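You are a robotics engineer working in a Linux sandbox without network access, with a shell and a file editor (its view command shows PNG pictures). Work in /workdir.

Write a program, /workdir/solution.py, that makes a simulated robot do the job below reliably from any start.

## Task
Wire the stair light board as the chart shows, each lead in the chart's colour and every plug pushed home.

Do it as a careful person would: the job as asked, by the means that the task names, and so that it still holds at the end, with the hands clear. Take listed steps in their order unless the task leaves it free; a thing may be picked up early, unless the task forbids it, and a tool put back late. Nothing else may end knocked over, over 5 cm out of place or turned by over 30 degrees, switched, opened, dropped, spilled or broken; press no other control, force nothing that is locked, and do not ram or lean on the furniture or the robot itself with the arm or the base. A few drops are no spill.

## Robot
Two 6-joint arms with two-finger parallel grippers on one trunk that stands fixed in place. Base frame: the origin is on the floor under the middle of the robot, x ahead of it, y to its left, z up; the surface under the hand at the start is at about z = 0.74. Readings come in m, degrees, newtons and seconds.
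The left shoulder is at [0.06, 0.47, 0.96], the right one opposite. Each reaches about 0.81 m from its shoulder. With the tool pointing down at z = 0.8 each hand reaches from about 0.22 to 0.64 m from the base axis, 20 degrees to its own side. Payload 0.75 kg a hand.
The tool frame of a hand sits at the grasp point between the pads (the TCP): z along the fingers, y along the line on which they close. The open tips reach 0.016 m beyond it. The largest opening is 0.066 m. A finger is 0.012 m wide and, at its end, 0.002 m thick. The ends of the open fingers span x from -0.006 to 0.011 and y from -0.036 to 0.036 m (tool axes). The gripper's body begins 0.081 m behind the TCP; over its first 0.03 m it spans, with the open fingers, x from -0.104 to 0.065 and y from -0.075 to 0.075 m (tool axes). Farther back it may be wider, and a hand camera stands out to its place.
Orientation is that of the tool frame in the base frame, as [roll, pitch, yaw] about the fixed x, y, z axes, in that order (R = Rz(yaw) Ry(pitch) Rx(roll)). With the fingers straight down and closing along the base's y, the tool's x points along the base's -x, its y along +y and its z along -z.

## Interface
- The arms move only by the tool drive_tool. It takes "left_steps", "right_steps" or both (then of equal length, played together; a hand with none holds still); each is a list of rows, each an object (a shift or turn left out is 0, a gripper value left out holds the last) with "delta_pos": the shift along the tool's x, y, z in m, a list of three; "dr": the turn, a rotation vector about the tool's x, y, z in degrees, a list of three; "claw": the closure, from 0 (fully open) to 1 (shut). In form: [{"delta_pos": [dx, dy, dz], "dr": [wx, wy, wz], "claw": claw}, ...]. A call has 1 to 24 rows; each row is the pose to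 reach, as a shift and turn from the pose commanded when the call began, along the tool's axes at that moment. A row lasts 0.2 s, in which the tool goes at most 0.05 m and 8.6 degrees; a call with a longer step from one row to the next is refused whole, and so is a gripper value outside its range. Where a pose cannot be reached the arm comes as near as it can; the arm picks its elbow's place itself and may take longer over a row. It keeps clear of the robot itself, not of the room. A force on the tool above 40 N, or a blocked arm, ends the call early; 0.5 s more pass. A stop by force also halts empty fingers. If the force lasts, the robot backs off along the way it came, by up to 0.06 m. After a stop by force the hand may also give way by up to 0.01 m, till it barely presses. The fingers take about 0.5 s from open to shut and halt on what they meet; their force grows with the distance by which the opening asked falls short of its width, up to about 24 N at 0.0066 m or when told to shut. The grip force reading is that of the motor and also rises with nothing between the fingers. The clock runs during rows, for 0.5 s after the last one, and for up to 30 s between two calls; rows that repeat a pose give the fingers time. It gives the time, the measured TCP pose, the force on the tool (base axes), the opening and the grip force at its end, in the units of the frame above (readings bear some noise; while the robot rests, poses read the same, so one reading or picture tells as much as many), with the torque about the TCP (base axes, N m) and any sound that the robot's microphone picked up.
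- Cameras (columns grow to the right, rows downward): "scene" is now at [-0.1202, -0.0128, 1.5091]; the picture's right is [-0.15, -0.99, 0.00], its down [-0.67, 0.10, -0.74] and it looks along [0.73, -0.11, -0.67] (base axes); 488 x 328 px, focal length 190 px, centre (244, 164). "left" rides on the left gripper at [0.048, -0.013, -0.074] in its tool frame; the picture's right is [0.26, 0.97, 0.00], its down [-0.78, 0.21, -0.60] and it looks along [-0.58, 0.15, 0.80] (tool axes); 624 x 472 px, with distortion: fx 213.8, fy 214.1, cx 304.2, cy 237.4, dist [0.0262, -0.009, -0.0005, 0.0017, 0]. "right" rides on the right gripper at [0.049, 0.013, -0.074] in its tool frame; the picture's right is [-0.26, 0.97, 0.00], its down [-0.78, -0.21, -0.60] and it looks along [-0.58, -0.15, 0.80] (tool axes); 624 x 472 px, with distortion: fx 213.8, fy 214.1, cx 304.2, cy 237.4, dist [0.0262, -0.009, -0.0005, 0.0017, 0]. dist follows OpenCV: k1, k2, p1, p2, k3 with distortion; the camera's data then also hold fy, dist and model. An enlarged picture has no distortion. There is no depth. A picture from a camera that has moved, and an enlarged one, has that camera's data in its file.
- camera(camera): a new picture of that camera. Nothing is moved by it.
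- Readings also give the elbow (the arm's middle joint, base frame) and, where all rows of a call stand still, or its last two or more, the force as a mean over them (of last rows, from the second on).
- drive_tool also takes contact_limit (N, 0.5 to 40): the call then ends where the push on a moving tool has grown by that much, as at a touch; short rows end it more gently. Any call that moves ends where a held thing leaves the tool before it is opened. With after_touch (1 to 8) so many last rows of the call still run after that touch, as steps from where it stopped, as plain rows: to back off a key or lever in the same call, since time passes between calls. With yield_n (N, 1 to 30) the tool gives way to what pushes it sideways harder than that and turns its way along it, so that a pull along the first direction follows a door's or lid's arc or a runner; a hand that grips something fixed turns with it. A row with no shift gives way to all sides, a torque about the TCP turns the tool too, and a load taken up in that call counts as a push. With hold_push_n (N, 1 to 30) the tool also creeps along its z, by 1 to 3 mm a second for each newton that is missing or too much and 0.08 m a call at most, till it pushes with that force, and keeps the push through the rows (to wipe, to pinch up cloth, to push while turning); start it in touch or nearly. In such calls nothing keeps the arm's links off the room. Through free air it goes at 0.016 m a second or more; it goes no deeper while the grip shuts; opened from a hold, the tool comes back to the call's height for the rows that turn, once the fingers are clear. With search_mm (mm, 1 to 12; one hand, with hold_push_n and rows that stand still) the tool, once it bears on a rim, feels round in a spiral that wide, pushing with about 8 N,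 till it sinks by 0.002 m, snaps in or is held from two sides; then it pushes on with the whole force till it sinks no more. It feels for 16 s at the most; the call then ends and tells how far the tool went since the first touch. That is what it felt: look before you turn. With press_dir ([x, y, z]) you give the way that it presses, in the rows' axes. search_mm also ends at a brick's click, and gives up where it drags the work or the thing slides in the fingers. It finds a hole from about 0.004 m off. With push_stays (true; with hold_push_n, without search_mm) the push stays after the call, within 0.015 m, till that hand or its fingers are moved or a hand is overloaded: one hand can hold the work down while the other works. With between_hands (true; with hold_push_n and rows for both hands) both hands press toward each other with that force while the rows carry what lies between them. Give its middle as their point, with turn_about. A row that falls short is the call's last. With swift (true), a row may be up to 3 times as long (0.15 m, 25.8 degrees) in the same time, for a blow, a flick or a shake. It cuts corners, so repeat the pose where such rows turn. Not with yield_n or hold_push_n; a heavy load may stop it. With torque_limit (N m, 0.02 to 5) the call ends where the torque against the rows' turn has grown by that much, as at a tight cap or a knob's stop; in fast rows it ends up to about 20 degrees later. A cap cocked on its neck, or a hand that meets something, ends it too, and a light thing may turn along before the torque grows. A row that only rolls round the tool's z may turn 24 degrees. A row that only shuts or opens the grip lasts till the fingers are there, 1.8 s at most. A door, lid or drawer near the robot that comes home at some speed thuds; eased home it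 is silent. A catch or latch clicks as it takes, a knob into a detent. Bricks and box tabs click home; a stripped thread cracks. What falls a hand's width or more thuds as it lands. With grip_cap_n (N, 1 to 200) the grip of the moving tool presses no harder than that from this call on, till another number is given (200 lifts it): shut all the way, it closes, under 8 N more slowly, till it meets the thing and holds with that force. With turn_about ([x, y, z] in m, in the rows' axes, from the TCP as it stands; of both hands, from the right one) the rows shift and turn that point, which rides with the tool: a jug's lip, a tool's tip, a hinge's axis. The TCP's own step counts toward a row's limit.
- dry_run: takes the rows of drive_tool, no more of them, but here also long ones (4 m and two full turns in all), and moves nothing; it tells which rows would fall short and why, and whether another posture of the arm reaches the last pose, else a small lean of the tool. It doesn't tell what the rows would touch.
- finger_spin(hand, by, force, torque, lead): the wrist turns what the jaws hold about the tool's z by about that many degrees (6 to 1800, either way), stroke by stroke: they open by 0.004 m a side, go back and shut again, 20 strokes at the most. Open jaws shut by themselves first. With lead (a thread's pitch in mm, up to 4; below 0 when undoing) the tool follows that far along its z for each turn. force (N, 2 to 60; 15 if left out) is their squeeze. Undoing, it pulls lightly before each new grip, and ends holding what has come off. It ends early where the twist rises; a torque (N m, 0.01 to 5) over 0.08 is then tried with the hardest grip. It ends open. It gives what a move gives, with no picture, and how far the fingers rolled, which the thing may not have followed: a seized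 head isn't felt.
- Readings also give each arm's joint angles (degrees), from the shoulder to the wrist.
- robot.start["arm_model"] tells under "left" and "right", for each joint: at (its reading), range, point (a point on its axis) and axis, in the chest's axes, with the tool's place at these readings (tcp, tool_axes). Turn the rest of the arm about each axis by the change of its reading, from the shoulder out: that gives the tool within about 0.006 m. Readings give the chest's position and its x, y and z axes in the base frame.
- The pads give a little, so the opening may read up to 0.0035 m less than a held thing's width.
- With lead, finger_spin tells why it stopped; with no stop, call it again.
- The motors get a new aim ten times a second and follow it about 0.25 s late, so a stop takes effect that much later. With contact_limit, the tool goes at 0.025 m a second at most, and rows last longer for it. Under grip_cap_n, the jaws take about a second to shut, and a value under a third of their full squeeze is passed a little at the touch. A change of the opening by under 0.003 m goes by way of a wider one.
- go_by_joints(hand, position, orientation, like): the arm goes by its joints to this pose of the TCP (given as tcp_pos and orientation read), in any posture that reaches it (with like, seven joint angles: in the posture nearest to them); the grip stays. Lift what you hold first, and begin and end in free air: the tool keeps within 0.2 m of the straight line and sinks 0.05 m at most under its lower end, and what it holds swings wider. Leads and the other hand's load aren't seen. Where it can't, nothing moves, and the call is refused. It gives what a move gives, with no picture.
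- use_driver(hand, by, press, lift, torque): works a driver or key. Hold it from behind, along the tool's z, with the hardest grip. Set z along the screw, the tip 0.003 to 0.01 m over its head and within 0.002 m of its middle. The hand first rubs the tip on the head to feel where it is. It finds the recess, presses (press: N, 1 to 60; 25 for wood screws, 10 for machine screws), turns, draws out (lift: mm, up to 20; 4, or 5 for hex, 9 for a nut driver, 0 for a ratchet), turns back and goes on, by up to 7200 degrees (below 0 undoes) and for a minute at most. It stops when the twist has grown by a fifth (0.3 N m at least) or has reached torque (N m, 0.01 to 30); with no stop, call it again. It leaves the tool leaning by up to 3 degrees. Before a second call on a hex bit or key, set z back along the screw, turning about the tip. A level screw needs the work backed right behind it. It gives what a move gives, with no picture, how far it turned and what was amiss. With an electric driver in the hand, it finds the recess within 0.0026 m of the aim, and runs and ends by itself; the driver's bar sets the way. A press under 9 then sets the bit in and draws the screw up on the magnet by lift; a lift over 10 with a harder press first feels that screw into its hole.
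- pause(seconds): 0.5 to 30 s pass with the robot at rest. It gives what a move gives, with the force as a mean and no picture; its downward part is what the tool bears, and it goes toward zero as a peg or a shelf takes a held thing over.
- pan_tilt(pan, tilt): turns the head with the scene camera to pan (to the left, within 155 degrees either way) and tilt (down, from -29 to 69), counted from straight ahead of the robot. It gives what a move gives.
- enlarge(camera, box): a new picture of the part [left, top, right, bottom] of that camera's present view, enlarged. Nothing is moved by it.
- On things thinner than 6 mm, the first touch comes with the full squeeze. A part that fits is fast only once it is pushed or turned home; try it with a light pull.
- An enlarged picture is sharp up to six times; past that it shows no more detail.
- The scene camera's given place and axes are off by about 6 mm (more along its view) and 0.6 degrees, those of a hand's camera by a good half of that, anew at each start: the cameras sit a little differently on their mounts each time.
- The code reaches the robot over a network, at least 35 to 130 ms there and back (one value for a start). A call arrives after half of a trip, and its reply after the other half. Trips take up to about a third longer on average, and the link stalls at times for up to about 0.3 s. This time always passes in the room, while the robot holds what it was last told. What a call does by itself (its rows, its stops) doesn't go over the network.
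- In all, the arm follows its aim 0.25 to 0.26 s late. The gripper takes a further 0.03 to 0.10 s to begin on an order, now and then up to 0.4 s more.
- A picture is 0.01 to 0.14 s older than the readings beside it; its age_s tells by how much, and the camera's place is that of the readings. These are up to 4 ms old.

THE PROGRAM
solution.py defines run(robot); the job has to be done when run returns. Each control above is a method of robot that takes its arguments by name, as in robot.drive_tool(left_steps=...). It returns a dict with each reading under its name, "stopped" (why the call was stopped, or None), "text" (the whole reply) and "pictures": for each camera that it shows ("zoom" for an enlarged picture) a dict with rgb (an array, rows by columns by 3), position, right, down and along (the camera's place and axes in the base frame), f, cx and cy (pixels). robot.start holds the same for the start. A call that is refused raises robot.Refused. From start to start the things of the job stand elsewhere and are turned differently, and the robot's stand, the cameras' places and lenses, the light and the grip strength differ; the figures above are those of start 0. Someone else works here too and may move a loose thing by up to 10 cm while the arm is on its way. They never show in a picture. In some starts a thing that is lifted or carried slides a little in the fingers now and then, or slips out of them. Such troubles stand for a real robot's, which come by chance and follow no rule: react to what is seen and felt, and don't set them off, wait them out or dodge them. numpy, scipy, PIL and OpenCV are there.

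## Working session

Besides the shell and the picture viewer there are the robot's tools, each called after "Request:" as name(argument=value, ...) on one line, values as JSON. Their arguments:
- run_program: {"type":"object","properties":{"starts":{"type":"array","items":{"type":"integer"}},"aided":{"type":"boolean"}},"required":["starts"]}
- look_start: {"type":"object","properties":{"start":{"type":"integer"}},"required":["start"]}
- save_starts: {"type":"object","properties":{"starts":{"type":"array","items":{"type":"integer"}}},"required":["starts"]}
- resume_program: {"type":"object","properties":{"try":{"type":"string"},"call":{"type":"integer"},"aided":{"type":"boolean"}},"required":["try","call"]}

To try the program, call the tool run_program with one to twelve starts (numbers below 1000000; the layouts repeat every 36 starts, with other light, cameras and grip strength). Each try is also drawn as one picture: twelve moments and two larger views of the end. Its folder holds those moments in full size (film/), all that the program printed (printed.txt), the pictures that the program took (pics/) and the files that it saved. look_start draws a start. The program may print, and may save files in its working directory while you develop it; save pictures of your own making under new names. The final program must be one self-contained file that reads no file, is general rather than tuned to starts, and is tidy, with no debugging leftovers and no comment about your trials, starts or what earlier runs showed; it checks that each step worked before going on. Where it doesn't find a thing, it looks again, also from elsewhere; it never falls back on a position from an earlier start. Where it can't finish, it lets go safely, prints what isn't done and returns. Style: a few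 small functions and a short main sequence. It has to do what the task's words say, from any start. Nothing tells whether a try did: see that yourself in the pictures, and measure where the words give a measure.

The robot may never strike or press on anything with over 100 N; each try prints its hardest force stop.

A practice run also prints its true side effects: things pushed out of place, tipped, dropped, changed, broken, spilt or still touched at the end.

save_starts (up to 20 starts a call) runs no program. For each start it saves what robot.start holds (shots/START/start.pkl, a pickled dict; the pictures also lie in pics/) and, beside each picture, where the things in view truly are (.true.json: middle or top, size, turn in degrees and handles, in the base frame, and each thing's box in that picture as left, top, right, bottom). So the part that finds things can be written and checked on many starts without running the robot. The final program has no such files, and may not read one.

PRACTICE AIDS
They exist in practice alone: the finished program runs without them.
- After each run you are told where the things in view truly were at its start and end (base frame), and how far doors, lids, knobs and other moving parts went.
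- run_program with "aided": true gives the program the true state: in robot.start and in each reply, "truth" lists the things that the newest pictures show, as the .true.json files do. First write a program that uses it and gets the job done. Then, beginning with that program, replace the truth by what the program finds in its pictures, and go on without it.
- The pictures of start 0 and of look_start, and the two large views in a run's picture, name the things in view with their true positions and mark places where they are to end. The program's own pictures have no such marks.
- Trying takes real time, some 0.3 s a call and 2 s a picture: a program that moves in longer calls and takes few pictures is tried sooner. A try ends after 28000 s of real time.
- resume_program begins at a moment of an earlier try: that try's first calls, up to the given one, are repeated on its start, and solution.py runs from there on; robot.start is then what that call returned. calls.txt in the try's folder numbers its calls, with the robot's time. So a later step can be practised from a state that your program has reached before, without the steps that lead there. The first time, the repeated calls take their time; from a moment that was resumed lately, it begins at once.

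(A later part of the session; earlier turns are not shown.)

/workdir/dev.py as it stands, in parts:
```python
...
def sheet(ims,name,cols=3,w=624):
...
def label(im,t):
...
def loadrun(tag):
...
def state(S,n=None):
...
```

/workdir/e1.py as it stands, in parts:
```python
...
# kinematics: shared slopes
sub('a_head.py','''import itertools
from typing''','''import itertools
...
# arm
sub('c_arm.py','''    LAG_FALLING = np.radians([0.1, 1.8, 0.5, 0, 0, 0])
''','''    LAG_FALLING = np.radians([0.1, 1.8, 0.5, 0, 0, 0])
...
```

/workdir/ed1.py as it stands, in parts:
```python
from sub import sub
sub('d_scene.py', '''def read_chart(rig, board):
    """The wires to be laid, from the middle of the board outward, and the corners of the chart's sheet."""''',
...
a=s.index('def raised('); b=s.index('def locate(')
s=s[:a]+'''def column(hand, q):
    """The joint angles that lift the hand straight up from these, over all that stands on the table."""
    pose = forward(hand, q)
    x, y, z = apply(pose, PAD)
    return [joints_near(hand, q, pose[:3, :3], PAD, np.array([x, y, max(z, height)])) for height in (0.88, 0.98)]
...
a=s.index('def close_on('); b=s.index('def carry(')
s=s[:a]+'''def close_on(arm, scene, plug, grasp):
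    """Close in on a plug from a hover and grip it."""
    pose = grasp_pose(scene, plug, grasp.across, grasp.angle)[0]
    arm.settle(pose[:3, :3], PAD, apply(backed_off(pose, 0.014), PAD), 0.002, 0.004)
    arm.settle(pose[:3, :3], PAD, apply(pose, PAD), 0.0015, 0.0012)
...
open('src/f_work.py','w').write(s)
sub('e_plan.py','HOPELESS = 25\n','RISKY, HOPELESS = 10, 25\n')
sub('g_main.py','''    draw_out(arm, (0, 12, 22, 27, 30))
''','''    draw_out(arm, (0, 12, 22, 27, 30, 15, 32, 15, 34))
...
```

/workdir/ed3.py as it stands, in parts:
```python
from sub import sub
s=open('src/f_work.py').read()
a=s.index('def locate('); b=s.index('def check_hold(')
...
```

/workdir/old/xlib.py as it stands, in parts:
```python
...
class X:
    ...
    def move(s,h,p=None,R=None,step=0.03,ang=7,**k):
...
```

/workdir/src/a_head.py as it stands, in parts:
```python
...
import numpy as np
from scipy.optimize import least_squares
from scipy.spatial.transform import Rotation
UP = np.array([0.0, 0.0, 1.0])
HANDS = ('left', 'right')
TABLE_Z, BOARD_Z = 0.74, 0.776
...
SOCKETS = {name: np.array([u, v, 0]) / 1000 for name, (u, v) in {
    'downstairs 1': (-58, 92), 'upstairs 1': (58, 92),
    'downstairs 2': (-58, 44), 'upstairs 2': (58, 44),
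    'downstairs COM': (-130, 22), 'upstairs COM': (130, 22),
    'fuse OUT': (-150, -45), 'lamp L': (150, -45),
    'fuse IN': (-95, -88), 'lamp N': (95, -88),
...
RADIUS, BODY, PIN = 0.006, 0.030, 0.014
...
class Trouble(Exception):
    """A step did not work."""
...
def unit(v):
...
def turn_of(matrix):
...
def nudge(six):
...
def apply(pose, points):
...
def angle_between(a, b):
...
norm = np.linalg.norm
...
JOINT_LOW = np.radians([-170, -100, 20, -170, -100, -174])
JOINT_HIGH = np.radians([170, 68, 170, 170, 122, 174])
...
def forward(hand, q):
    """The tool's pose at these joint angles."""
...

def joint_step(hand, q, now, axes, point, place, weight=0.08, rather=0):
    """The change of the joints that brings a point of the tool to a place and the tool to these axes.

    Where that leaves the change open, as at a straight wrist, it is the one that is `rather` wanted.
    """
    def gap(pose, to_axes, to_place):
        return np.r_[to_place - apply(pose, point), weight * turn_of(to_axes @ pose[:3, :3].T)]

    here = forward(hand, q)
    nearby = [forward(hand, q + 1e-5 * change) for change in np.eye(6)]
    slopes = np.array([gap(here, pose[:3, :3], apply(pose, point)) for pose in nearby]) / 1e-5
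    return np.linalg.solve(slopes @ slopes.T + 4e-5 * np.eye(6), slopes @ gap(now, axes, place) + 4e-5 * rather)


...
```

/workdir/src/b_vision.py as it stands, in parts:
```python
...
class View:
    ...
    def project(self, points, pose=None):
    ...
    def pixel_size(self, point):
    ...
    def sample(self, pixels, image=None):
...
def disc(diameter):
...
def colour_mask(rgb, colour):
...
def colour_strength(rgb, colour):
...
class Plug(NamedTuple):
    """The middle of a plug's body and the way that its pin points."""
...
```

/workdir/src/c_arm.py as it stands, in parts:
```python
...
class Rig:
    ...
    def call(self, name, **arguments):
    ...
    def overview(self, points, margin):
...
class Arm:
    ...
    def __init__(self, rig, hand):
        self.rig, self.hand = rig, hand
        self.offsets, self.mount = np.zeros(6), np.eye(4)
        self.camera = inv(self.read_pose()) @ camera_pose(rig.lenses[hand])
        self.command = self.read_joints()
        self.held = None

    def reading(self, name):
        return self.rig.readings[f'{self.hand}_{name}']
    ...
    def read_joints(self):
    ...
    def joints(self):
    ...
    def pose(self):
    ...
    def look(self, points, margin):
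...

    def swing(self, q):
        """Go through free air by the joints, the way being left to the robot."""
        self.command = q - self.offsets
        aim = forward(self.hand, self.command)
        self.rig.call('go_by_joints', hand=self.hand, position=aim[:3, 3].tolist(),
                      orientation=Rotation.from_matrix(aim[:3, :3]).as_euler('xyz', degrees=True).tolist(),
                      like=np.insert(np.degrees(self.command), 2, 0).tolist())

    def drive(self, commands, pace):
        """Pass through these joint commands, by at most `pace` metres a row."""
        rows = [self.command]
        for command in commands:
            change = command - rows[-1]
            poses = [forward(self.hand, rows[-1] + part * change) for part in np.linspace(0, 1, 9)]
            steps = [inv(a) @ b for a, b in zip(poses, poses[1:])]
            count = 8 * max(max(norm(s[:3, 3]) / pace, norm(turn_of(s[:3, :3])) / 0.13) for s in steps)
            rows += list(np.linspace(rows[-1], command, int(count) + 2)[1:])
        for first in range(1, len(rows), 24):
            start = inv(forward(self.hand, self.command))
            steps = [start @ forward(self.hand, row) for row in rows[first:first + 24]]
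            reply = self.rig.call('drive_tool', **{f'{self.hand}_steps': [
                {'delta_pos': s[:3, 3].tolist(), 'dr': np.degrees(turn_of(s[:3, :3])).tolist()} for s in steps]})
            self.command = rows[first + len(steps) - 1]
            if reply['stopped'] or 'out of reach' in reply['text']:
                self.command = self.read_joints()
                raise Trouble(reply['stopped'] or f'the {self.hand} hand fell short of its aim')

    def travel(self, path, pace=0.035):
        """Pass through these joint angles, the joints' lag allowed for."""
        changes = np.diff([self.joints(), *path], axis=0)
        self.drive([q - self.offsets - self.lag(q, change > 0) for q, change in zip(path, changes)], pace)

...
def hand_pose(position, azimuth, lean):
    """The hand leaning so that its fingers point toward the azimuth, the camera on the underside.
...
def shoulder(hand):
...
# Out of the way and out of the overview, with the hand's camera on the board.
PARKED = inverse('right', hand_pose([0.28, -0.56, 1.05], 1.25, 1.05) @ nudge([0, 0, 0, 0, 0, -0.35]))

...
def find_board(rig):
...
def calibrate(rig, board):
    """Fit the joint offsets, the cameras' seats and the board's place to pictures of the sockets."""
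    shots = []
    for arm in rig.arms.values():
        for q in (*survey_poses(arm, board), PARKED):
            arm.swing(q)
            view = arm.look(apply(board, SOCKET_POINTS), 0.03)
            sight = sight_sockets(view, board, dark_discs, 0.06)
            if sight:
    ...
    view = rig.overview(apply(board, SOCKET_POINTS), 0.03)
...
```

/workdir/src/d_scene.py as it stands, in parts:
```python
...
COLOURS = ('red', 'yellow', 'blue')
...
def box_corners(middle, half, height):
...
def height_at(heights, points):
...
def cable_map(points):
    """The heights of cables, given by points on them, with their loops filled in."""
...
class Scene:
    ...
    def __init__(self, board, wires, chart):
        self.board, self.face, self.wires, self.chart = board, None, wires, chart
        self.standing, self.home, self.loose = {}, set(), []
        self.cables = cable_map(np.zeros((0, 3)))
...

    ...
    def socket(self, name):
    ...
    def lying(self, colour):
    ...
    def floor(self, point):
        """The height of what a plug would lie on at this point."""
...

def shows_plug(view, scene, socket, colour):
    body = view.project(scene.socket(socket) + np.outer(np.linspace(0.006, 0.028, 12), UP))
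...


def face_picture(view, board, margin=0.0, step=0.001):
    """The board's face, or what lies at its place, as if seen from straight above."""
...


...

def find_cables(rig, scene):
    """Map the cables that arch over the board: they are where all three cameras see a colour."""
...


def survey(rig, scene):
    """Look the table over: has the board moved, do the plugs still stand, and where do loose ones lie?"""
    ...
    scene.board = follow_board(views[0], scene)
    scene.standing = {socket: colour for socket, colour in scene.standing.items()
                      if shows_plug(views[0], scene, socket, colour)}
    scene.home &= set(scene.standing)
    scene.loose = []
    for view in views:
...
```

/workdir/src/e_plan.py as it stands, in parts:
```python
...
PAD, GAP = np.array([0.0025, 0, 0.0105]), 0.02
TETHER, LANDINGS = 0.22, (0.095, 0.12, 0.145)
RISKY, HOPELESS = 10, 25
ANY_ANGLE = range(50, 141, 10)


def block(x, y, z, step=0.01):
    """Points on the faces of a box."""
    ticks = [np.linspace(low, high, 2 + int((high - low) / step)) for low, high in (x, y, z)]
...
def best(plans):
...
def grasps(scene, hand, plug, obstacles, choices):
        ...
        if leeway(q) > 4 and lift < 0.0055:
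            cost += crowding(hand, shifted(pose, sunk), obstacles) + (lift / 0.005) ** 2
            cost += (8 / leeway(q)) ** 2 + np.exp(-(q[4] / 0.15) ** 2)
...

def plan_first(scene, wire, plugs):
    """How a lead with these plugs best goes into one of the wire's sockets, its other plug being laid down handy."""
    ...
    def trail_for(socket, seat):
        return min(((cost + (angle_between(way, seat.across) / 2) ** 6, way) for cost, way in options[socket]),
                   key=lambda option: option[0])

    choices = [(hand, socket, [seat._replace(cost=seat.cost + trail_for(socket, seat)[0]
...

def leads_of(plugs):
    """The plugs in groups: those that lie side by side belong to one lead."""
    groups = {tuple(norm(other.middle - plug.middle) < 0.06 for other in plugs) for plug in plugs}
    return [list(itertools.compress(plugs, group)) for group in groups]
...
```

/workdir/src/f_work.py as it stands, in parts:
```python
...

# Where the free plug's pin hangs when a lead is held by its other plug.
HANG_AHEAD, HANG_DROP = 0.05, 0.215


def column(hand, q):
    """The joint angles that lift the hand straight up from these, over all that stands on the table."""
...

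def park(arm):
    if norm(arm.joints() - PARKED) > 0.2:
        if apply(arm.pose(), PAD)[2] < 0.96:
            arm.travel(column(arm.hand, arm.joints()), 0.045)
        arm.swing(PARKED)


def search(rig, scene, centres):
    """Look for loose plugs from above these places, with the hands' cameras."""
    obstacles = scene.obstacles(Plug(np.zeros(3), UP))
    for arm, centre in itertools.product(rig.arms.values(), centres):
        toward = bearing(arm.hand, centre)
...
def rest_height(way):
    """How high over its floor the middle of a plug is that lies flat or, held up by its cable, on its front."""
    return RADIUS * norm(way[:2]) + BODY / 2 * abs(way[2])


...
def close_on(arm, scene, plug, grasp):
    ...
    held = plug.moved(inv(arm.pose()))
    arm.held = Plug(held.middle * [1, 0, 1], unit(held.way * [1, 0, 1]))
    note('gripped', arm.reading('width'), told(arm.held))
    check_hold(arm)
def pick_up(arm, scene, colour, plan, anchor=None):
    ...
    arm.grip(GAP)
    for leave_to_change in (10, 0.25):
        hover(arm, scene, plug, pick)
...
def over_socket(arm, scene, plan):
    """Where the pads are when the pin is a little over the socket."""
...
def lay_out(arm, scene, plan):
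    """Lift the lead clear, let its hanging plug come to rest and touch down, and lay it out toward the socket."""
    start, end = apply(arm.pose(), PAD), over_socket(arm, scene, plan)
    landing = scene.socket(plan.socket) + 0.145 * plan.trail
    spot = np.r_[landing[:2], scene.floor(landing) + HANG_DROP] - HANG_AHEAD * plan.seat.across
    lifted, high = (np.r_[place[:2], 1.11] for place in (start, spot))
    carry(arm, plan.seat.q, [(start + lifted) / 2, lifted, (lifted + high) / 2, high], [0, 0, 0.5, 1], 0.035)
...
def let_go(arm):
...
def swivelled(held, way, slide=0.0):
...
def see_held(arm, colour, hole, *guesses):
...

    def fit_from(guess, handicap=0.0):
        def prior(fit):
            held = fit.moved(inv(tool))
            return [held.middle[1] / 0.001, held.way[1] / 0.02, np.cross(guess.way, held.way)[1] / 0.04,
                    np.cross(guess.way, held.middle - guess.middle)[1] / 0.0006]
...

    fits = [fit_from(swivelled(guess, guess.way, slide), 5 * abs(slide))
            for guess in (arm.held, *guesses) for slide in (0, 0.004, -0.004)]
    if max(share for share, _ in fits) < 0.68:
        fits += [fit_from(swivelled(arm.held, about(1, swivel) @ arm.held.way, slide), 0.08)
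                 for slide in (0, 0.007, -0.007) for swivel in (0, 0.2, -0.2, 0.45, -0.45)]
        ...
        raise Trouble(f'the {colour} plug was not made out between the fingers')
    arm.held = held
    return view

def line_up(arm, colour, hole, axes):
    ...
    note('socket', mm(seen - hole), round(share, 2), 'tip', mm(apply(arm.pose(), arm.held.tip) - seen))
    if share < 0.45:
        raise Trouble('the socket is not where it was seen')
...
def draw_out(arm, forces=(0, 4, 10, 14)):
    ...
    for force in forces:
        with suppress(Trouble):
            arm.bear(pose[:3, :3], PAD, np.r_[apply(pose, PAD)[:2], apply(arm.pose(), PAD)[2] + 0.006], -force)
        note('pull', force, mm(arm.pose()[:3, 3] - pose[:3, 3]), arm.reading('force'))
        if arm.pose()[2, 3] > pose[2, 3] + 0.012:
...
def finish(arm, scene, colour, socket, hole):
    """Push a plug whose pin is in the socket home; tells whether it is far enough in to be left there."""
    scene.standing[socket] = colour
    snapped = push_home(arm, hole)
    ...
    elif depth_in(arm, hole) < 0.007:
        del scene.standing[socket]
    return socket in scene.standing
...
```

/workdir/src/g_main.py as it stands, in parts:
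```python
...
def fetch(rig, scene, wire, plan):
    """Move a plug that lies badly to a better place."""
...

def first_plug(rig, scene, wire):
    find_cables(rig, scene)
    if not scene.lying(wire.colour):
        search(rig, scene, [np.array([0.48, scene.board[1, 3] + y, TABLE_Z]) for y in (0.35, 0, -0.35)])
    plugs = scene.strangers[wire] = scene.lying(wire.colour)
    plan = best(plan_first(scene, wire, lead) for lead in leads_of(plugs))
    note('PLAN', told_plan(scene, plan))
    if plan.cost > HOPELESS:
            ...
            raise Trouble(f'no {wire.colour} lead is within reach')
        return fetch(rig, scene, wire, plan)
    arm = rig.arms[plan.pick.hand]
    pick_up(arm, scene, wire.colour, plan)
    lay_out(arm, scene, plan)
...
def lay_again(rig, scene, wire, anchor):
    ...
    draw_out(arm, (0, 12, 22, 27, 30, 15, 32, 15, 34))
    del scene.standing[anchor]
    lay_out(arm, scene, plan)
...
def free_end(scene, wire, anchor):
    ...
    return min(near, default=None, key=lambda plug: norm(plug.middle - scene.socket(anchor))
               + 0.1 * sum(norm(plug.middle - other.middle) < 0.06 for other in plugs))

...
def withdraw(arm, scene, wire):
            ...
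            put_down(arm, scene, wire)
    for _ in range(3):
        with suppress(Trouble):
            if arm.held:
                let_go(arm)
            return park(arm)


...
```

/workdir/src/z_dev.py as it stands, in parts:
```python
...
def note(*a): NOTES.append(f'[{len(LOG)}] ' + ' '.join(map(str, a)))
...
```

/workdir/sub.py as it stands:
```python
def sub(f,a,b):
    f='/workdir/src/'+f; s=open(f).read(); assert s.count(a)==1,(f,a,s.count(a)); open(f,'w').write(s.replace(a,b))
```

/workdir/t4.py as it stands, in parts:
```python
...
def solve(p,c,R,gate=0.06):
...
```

View /workdir/v/a.png

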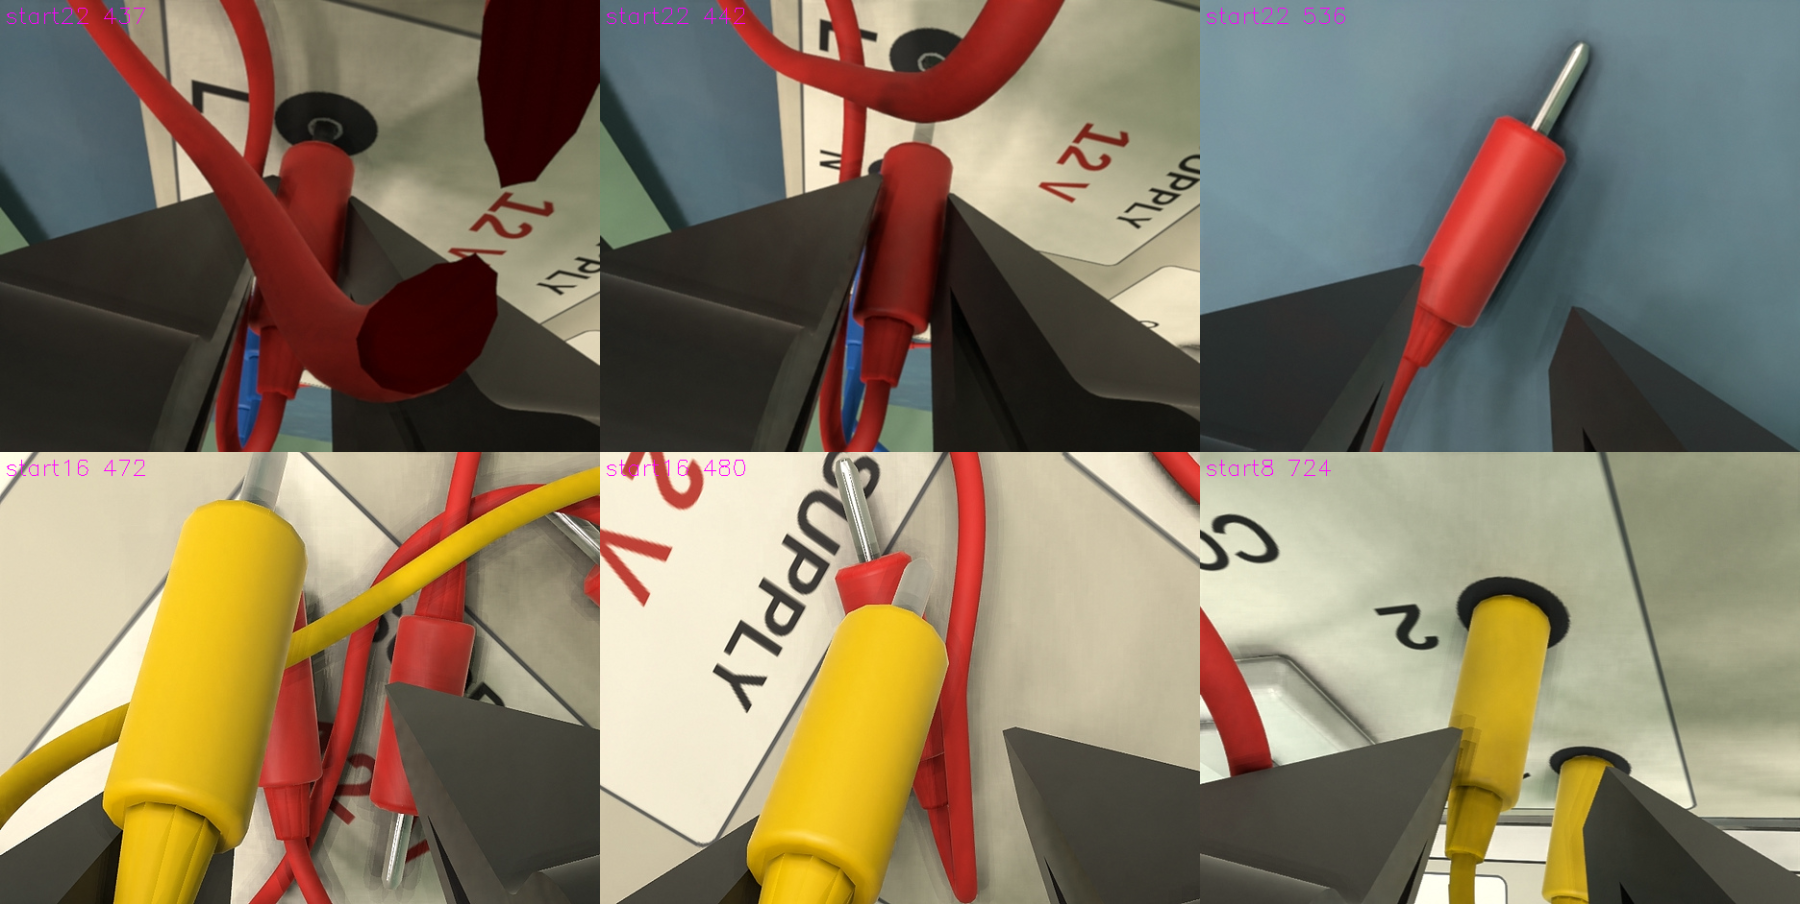

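```bash
cd /workdir; cat > ed4.py <<'EOF'
from sub import sub
def between(f,a,b,new):
    s=open('src/'+f).read(); i=s.index(a); j=s.index(b,i) if b else len(s); open('src/'+f,'w').write(s[:i]+new+s[j:])
# kinematics
between('a_head.py','def joint_step(',None,'''def gap_to(pose, axes, point, place, weight):
    """What is missing, in place and in turn, for a point of the tool to be at a place and the tool to have these axes."""
    return np.r_[place - apply(pose, point), weight * turn_of(axes @ pose[:3, :3].T)]


def joint_step(hand, q, now, axes, point, place):
    """The small change of the joints that brings a point of the tool to a place and the tool to these axes."""
    here = forward(hand, q)
    nearby = [forward(hand, q + 1e-5 * change) for change in np.eye(6)]
    slopes = np.array([gap_to(here, pose[:3, :3], point, apply(pose, point), 0.08) for pose in nearby]) / 1e-5
    return np.linalg.solve(slopes @ slopes.T + 4e-5 * np.eye(6), slopes @ gap_to(now, axes, point, place, 0.08))


def joints_near(hand, seed, axes, point, place):
    """Joint angles near to the seed that put a point of the tool at a place, with about these axes."""
    def misfit(q):
        return np.r_[gap_to(forward(hand, q), axes, point, place, 0.03), 0.006 * (q[3] - seed[3])]

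    return least_squares(misfit, np.clip(seed, JOINT_LOW + 0.01, JOINT_HIGH - 0.01), bounds=(JOINT_LOW, JOINT_HIGH)).x
''')
sub('a_head.py','from scipy.optimize','from scipy import ndimage\nfrom scipy.optimize')
# arms
between('c_arm.py','    def swing(','    def drive(','''    def move(self, name, command, **arguments):
        """Make a call that moves the arm to this command."""
        reply = self.rig.call(name, **arguments)
        self.command = command
        if reply['stopped'] or 'out of reach' in reply['text']:
            self.command = self.read_joints()
            raise Trouble(reply['stopped'] or f'the {self.hand} hand fell short of its aim')

    def swing(self, q):
        """Go through free air by the joints, the way being left to the robot."""
        aim = forward(self.hand, q - self.offsets)
        self.move('go_by_joints', q - self.offsets, hand=self.hand, position=aim[:3, 3].tolist(),
                  orientation=Rotation.from_matrix(aim[:3, :3]).as_euler('xyz', degrees=True).tolist(),
                  like=np.insert(np.degrees(q - self.offsets), 2, 0).tolist())

''')
between('c_arm.py',"            reply = self.rig.call('drive_tool', **{f'{self.hand}_steps': [\n",'    def travel(','''            self.move('drive_tool', rows[first + len(steps) - 1], **{f'{self.hand}_steps': [
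                {'delta_pos': s[:3, 3].tolist(), 'dr': np.degrees(turn_of(s[:3, :3])).tolist()} for s in steps]})

''')
sub('c_arm.py',"hand_pose([0.28, -0.56, 1.05], 1.25, 1.05) @ nudge([0, 0, 0, 0, 0, -0.35])","hand_pose([0.35, -0.47, 1.1], 0.7, 0.7) @ nudge([0, 0, 0, 0, 0, -0.4])")
sub('c_arm.py','''            arm.swing(q)
''','''            with suppress(Trouble):
                arm.swing(q)
''')
sub('c_arm.py','''        self.held = None

''','''        self.held, self.freshly_held = None, False

''')
# scene
between('d_scene.py','def shows_plug(','def face_picture(','')
between('d_scene.py','def find_cables(','def survey(','''def look_round(rig, scene):
    """The room over the board as the head and the two parked hands see it."""
    corners = apply(scene.board, box_corners((0, 0), (0.25, 0.19), 0.14))
    return [rig.overview(corners, 0), *(arm.look(corners, 0) for arm in rig.arms.values())]


def find_cables(views, board):
    """Map the cables that arch over the board: they rise from it where all the views have the same colour."""
    points = apply(board, np.stack(np.mgrid[-0.25:0.25:0.003, -0.19:0.19:0.003, 0.024:0.14:0.003], -1))
    pixels = [view.project(points).reshape(len(points), -1, 2) for view in views]
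    found = []
    for colour in COLOURS:
        masks = [cv2.dilate(colour_mask(view.rgb, colour), disc(0.008 / view.pixel_size(board[:3, 3]))) for view in views]
        filled = np.all([view.sample(at, mask) for view, at, mask in zip(views, pixels, masks)], axis=0)
        parts = ndimage.label(filled.reshape(points.shape[:3]), np.ones((3, 3, 3)))[0]
        found.append(points[np.isin(parts, np.setdiff1d(parts[..., 0], 0))])
    return cable_map(np.concatenate(found))


def shows_plug(views, socket):
    """Whether most of the views have a lead's colour where a plug in this socket would be."""
    bodies = [view.sample(view.project(socket + np.outer(np.linspace(0.006, 0.028, 12), UP))[None]) for view in views]
    return np.median([np.max([colour_mask(body, colour) for colour in COLOURS], axis=0).mean() for body in bodies]) > 0.5


''')
sub('d_scene.py','''    scene.standing = {socket: colour for socket, colour in scene.standing.items()
                      if shows_plug(views[0], scene, socket, colour)}
    scene.home &= set(scene.standing)
''','''    around = look_round(rig, scene)
    scene.standing = {socket for socket in scene.standing if shows_plug(around, scene.socket(socket))}
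    scene.home &= scene.standing
    if all(len(scene.standing.intersection(wire.ends)) != 1 for wire in scene.wires):
        scene.cables = find_cables(around, scene.board)
''')
sub('d_scene.py','self.standing, self.home, self.loose = {}, set(), []','self.standing, self.home, self.loose = set(), set(), []')
# plan
sub('e_plan.py','(lift / 0.005) ** 2','(lift / 0.0035) ** 4')
sub('f_work.py','''# Where the free plug's pin hangs when a lead is held by its other plug.
HANG_AHEAD, HANG_DROP = 0.05, 0.215

''','')
sub('e_plan.py','''RISKY, HOPELESS = 10, 25
''','''RISKY, HOPELESS = 10, 25

# Where the free plug's pin hangs when a lead is held by its other plug.
HANG_AHEAD, HANG_DROP = 0.05, 0.215

''')
sub('e_plan.py','''def plan_first(scene, wire, plugs):''','''def touch_down(scene, socket, seat, trail):
    """Where the pads are when the hanging plug of a lead that is to trail this way touches down."""
    landing = scene.socket(socket) + 0.145 * trail
    return np.r_[landing[:2], BOARD_Z + HANG_DROP] - HANG_AHEAD * seat.across


def plan_first(scene, wire, plugs):''')
sub('e_plan.py','''        return min(((cost + (angle_between(way, seat.across) / 2) ** 6, way) for cost, way in options[socket]),
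                   key=lambda option: option[0])
''','''        def strain(way):
            reach = norm(touch_down(scene, socket, seat, way) - shoulder(seat.hand))
            return (angle_between(way, seat.across) / 2) ** 6 + (max(0, reach - 0.68) / 0.025) ** 2

        return min(((cost + strain(way), way) for cost, way in options[socket]), key=lambda option: option[0])
''')
sub('e_plan.py','''    return np.r_[landing[:2], BOARD_Z + HANG_DROP]''','''    return np.r_[landing[:2], scene.floor(landing) + HANG_DROP]''')
# work
sub('f_work.py','''    start, end = apply(arm.pose(), PAD), over_socket(arm, scene, plan)
    landing = scene.socket(plan.socket) + 0.145 * plan.trail
    spot = np.r_[landing[:2], scene.floor(landing) + HANG_DROP] - HANG_AHEAD * plan.seat.across
''','''    start, end = apply(arm.pose(), PAD), over_socket(arm, scene, plan)
    spot = touch_down(scene, plan.socket, plan.seat, plan.trail)
''')
between('f_work.py','def park(','def search(','''def park(arm):
    """Rise and go to the parking place by the joints, which also makes the command exact again after a stop."""
    for _ in range(3):
        with suppress(Trouble):
            if apply(arm.pose(), PAD)[2] < 0.95:
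                arm.travel(column(arm.hand, arm.joints()), 0.045)
            if not np.allclose(arm.command + arm.offsets, PARKED):
                arm.swing(PARKED)


''')
sub('f_work.py','''    return RADIUS * norm(way[:2]) + BODY / 2 * abs(way[2])
''','''    return RADIUS * norm(way[:2]) + BODY / 2 * abs(way[2])
''')
sub('f_work.py','''    arm.held = Plug(held.middle * [1, 0, 1], unit(held.way * [1, 0, 1]))
''','''    arm.held, arm.freshly_held = Plug(held.middle * [1, 0, 1], unit(held.way * [1, 0, 1])), True
''')
sub('f_work.py','for leave_to_change in (10, 0.25):','for leave_to_change in (10, 10, 0.25):')
sub('f_work.py','''    def fit_from(guess, handicap=0.0):''','''    def fit_from(guess, play, handicap):''')
sub('f_work.py','np.cross(guess.way, held.way)[1] / 0.04,','np.cross(guess.way, held.way)[1] / play,')
sub('f_work.py','''    fits = [fit_from(swivelled(guess, guess.way, slide), 5 * abs(slide))''','''    fits = [fit_from(swivelled(guess, guess.way, slide), 0.012 if arm.freshly_held else 0.04, 5 * abs(slide))''')
sub('f_work.py','''arm.held.way, slide), 0.08)''','''arm.held.way, slide), 0.04, 0.08)''')
sub('f_work.py','''    arm.held = held
    return view''','''    arm.held, arm.freshly_held = held, False
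    return view''')
sub('f_work.py','if share < 0.45:','if share < 0.3:')
sub('f_work.py','scene.standing[socket] = colour','scene.standing.add(socket)')
sub('f_work.py','del scene.standing[socket]','scene.standing.remove(socket)')
sub('g_main.py','del scene.standing[anchor]','scene.standing.remove(anchor)')
between('g_main.py','def first_plug(',"    note('PLAN'",'''def first_plug(rig, scene, wire):
    if not scene.lying(wire.colour):
        search(rig, scene, [np.array([0.48, scene.board[1, 3] + y, TABLE_Z]) for y in (0.35, 0, -0.35)])
    plugs = scene.lying(wire.colour)
    plan = best(plan_first(scene, wire, lead) for lead in leads_of(plugs))
''')
sub('g_main.py','''        return fetch(rig, scene, wire, plan)
    arm = rig''','''        return fetch(rig, scene, wire, plan)
    scene.strangers[wire] = [plug for plug in plugs if not side_by_side(plug, plan.plug)]
    arm = rig''')
sub('g_main.py','''0.1 * sum(norm(plug.middle - other.middle) < 0.06 for other in plugs))''','''0.1 * sum(side_by_side(plug, other) for other in plugs))''')
sub('e_plan.py','''def leads_of(plugs):''','''def side_by_side(plug, other):
    return norm(other.middle - plug.middle) < 0.06


def leads_of(plugs):''')
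sub('e_plan.py','tuple(norm(other.middle - plug.middle) < 0.06 for other in plugs)','tuple(side_by_side(plug, other) for other in plugs)')
sub('g_main.py','''    for _ in range(3):
        with suppress(Trouble):
            if arm.held:
                let_go(arm)
            return park(arm)
''','''    for _ in range(3):
        with suppress(Trouble):
            if arm.held:
                let_go(arm)
    park(arm)
''')
sub('g_main.py','''        arm.swing(PARKED)
    board = calibrate(rig, find_board(rig))
''','''        park(arm)
    board = calibrate(rig, find_board(rig))
    for arm in rig.arms.values():
        park(arm)
''')
EOF
python3 ed4.py; python3 build.py src/x_lim.py; cat > t35.py <<'EOF'
exec(open('dev.py').read())
import importlib.util
old={}; exec(open('old/src_023/a_head.py').read(),old)
Q=[]
for tag in ('023_start0','023_start16','023_start8'):
    d,L,S,V=loadrun(tag)
    for l in L[45::9]:
        for h in HANDS:
            if h+'_steps' in l[1]: Q.append((h,np.radians(np.delete(l[2][h+'_joint angles'],2))))
D=[];t=time.time()
for h,q in Q:
    P=forward(h,q); p=apply(P,PAD)
    for z in (0.88,0.98,1.11):
        pl=np.r_[p[:2],max(z,p[2])]; a=joints_near(h,q,P[:3,:3],PAD,pl); b=old['joints_near'](h,q,P[:3,:3],PAD,pl)
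        e=[norm(apply(forward(h,x),PAD)-pl)*1000 for x in (a,b)]
        D.append((np.degrees(np.abs(a-b).max()),*e))
        if D[-1][0]>8: print(h,z,np.degrees(q).round(),np.degrees(a).round(),np.degrees(b).round(),np.round(e))
D=np.array(D); print(len(D),np.percentile(D,[50,90,100],axis=0),(time.time()-t)/len(D))
EOF
python3 t35.py | tail -30
```

```text
left 1.11 [ 56.  48.  35.   6. 106.  10.] [ 55.  38.  20.   7. 111.  13.] [ 55.  53.  20.   8. 122.  16.] [  2. 134.]
right 1.11 [ 72.  54.  54. -36.  65.  80.] [ 73.  44.  20. -33.  89.  56.] [ 73.  54.  20. -34. 103.  49.] [  1. 119.]
right 1.11 [ 74.  54.  56. -37.  63.  84.] [ 74.  44.  20. -34.  91.  57.] [ 74.  53.  20. -35. 104.  50.] [  1. 110.]
right 1.11 [ 76.  51.  58. -36.  67.  84.] [ 77.  43.  20. -35.  95.  58.] [ 77.  52.  20. -36. 106.  52.] [ 1. 98.]
right 1.11 [ 59.  53.  62.  37.  58. -90.] [ 59.  43.  20.  32.  93. -61.] [ 59.  51.  20.  33. 104. -56.] [ 1. 91.]
left 1.11 [65. 61. 47.  3. 26. -1.] [65. 49. 20.  1. 51.  1.] [65. 56. 20.  1. 69.  1.] [  1. 142.]
left 1.11 [65. 60. 51.  3. 23. -1.] [65. 48. 20.  1. 55.  1.] [65. 55. 20.  1. 70.  1.] [  1. 125.]
right 0.98 [ 39.   9. 149. -46. -21.  22.] [  33.  -23.  140. -127.  -32.  108.] [ 48. -24. 136.   1.  28. -15.] [0. 1.]
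right 1.11 [ 39.   9. 149. -46. -21.  22.] [  33.  -27.  115. -149.  -58.  137.] [ 50. -32. 121.  -2.  45.  -9.] [ 0. 10.]
right 0.98 [ 38.  12. 150. -41. -25.  16.] [  32.  -24.  141. -123.  -32.  104.] [ 48. -25. 137.   2.  27. -15.] [0. 2.]
right 1.11 [ 38.  12. 150. -41. -25.  16.] [  32.  -28.  117. -147.  -58.  134.] [ 51. -34. 124.  -3.  42.  -8.] [ 0. 12.]
left 1.11 [-3. 49. 79. 18. 80. 26.] [ -4.  25.  47.  24. 122.  45.] [ -3.  38.  25.  27. 122.  51.] [ 1. 61.]
left 1.11 [ 42.  64.  48. -45.  21.  56.] [ 42.  51.  20. -20.  48.  24.] [ 43.  56.  20. -18.  60.  21.] [  1. 108.]
left 1.11 [39. 58. 56.  2. 18.  0.] [39. 48. 20.  1. 57.  2.] [39. 53. 20.  1. 67.  2.] [ 1. 96.]
right 1.11 [ 25.  54.  30.   7. 109.  49.] [ 24.  39.  20.   9. 111.  53.] [ 25.  55.  20.  11. 122.  57.] [  2. 151.]
right 1.11 [ 28.  49.  24.   6. 109.  58.] [ 28.  39.  20.   7. 107.  59.] [ 28.  53.  20.   8. 122.  62.] [  1. 133.]
left 1.11 [39. 52. 59.  1. 70. 34.] [ 39.  39.  20.   2. 105.  35.] [ 39.  53.  20.   2. 122.  36.] [  1. 139.]
left 1.11 [ -2.  53.  64.   2.  63. -14.] [ -3.  39.  20.   2. 107. -13.] [ -3.  51.  20.   2. 122. -12.] [  1. 121.]
left 1.11 [ 38.  31. 113. -44. -23.  31.] [  35.    3.   97. -126.  -31.  121.] [  36.    1.  104. -106.  -21.  101.] [0. 2.]
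left 1.11 [ 37.  32. 115. -39. -26.  26.] [  34.    1.  100. -122.  -29.  117.] [ 43.  -2. 110. -53.  -1.  49.] [0. 1.]
left 1.11 [ 37.  32. 116. -43. -25.  29.] [  33.    1.   98. -131.  -35.  125.] [  33.   -1.  102. -121.  -30.  116.] [0. 1.]
right 1.11 [61. 52. 66.  0. 54. 89.] [ 61.  39.  20.   0. 100.  89.] [ 61.  50.  20.   0. 116.  89.] [  1. 116.]
left 1.11 [ 7. 61. 49. 20. 77.  9.] [  6.  40.  20.  23. 104.  26.] [  6.  56.  20.  28. 122.  36.] [  2. 150.]
left 1.11 [ 16.  57.  55.   4.  59. -60.] [ 16.  40.  20.   4.  93. -57.] [ 16.  54.  20.   5. 117. -55.] [  1. 159.]
right 1.11 [31. 50. 75.  6. 82. 15.] [ 30.  25.  44.   9. 122.  22.] [ 30.  42.  20.  11. 122.  25.] [ 1. 80.]
left 0.98 [ 27.  60.  27.  -8.  94. -72.] [ 27.  52.  20.  -9. 101. -74.] [ 27.  60.  20.  -9. 111. -75.] [ 1. 80.]
left 1.11 [ 27.  60.  27.  -8.  94. -72.] [ 28.  40.  20. -10.  96. -76.] [ 28.  59.  20. -12. 122. -82.] [  2. 196.]
456 [[  0.1341   0.0152   0.0167]
 [  5.0658   0.2831  17.873 ]
 [147.0846   1.9294 196.1658]] 0.04698372880617777
```

```bash
cd /workdir; python3 - <<'EOF'
from sub import sub
sub('a_head.py','0.006 * (q[3] - seed[3])','0.015 * (q[3] - seed[3])')
EOF
python3 t35.py | awk '{ if ($0 ~ /\[ *[0-9]+\. +[0-9]+\.\]$/) print }' | grep -E "\[ ?[0-9]\. +[0-9]+\.\]$" | grep -vE " [0-9]{2,3}\.\]$" | head; cat > t36.py <<'EOF'
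exec(open('dev.py').read())
ims=[]
for tag,ns in (('023_start0',(297,450)),('023_start8',(334,595)),('023_start22',(301,609))):
    d,L,S,V=loadrun(tag); allv={n:v for n,v in V.items()}
    for n in ns:
        st,sc=state(S,n); t=time.time()
        views=[V[k] for k in (n,n+1,n+2)]
        cab=find_cables(views,sc.board); print(time.time()-t,[s for s in SOCKETS if shows_plug(views,sc.socket(s))!=(s in sc.standing)])
        x,y=np.meshgrid(np.arange(-0.26,0.26,0.001),np.arange(0.2,-0.2,-0.001)); P=apply(sc.board,np.dstack([x,y,0*x]))
        H=height_at(cab,P); im=cv2.applyColorMap(np.clip((H-0.776)/0.14*255,0,255).astype(np.uint8),cv2.COLORMAP_JET)
        for name,p in SOCKETS.items(): cv2.circle(im,(int(p[0]*1000+260),int(200-p[1]*1000)),6,(255,255,255),-1 if name in sc.standing else 1)
        ims.append(label(im,tag+' '+str(n)))
sheet(ims,'v/a.png',3,520)
EOF
python3 t36.py
```

```text
right 0.88 [ 28.  48.  81. -77. -17.  66.] [ 28.  40.  84. -79. -16.  71.] [ 28.  40.  83. -88. -16.  79.] [0. 0.]
right 0.98 [ 28.  48.  81. -77. -17.  66.] [ 28.  30.  85. -84. -15.  77.] [  27.   31.   81. -109.  -20.  103.] [0. 0.]
right 1.11 [ 28.  48.  81. -77. -17.  66.] [ 27.  22.  79. -93. -18.  90.] [  26.   28.   60. -142.  -40.  140.] [1. 0.]
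right 0.88 [ 46.  56.  65. -68.  16.  81.] [ 46.  47.  68. -65.  18.  76.] [ 46.  47.  67. -57.  20.  68.] [0. 0.]
right 0.98 [ 46.  56.  65. -68.  16.  81.] [ 47.  39.  66. -59.  24.  67.] [ 46.  41.  60. -39.  30.  48.] [0. 0.]
right 1.11 [ 46.  56.  65. -68.  16.  81.] [ 49.  37.  46. -43.  41.  46.] [ 47.  45.  27. -23.  56.  26.] [0. 0.]
right 0.88 [ 46.  57.  65. -71.  16.  83.] [ 46.  47.  69. -67.  18.  78.] [ 46.  47.  67. -58.  20.  69.] [0. 0.]
right 0.98 [ 46.  57.  65. -71.  16.  83.] [ 47.  39.  67. -60.  24.  69.] [ 47.  40.  60. -40.  30.  49.] [0. 0.]
right 1.11 [ 46.  57.  65. -71.  16.  83.] [ 49.  37.  47. -45.  41.  48.] [ 47.  44.  27. -23.  56.  27.] [0. 0.]
left 0.98 [ 48.  55.  67. -69.  17.  79.] [ 49.  38.  68. -60.  24.  66.] [ 49.  39.  62. -41.  30.  47.] [0. 0.]
0.6726737022399902 []
0.5709700584411621 []
0.5951132774353027 []
0.6499350070953369 []
0.44200873374938965 []
0.5815372467041016 []
```

View /workdir/v/a.png

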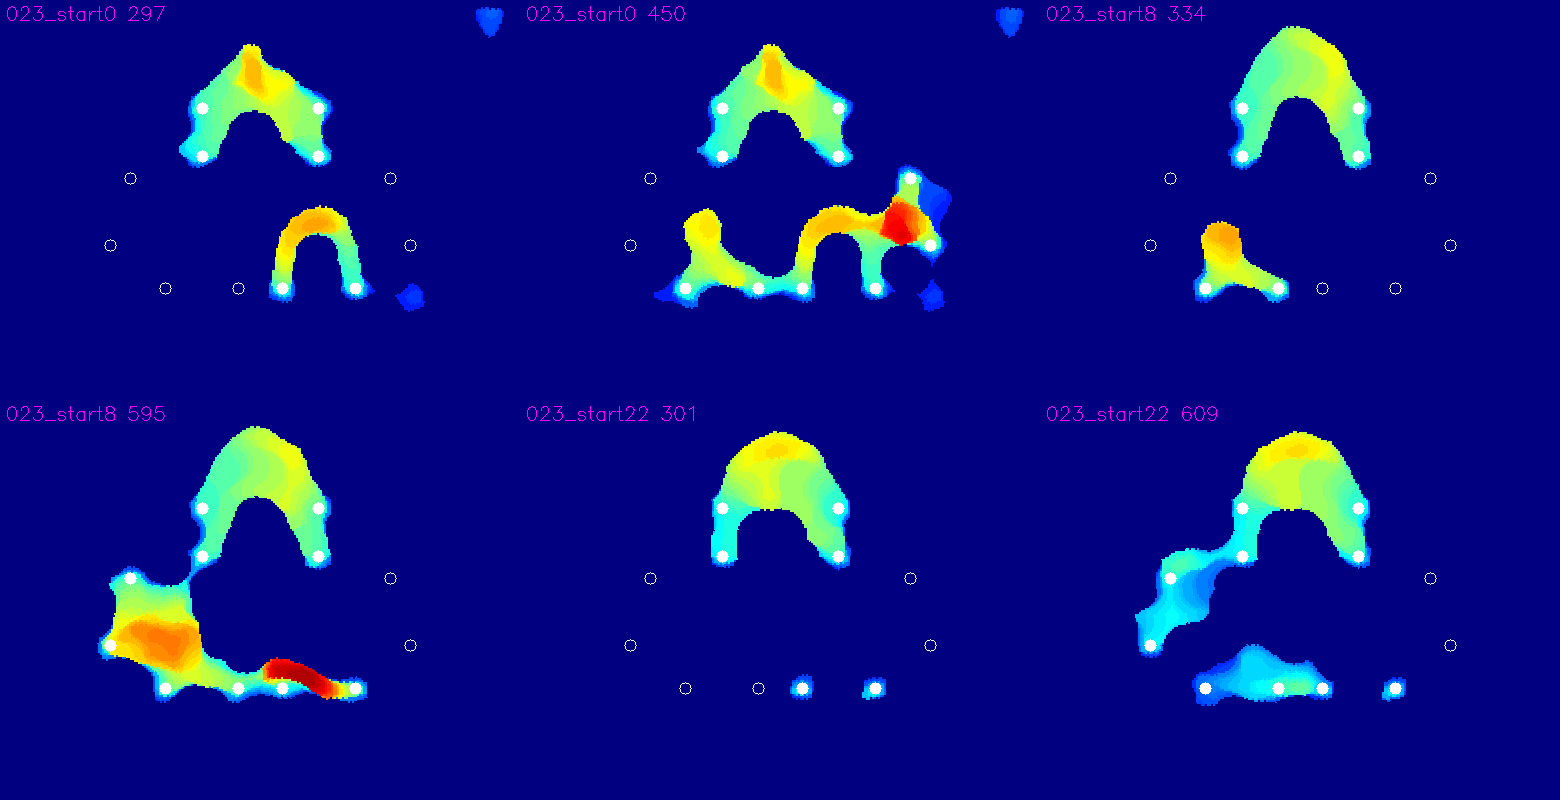

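```bash
cd /workdir; cat > t37.py <<'EOF'
exec(open('dev.py').read())
d,L,S,V=loadrun('023_start22'); ims=[]
for n in (301,302,303): ims.append(V[n].rgb[:,:,::-1].copy())
for n in (301,302,303): ims.append(np.dstack([colour_mask(V[n].rgb,c)*255 for c in ('blue','yellow','red')]))
for n in (301,302,303):
    v=V[n]; k=disc(0.012/v.pixel_size(np.array([0.38,-0.06,0.8])))
    ims.append(np.dstack([(cv2.morphologyEx(colour_strength(v.rgb,c),cv2.MORPH_TOPHAT,k)>25).astype(np.uint8)*255 for c in ('blue','yellow','red')]))
sheet(ims,'v/a.png',3,600)
EOF
python3 t37.py
```

```text
(no output)
```

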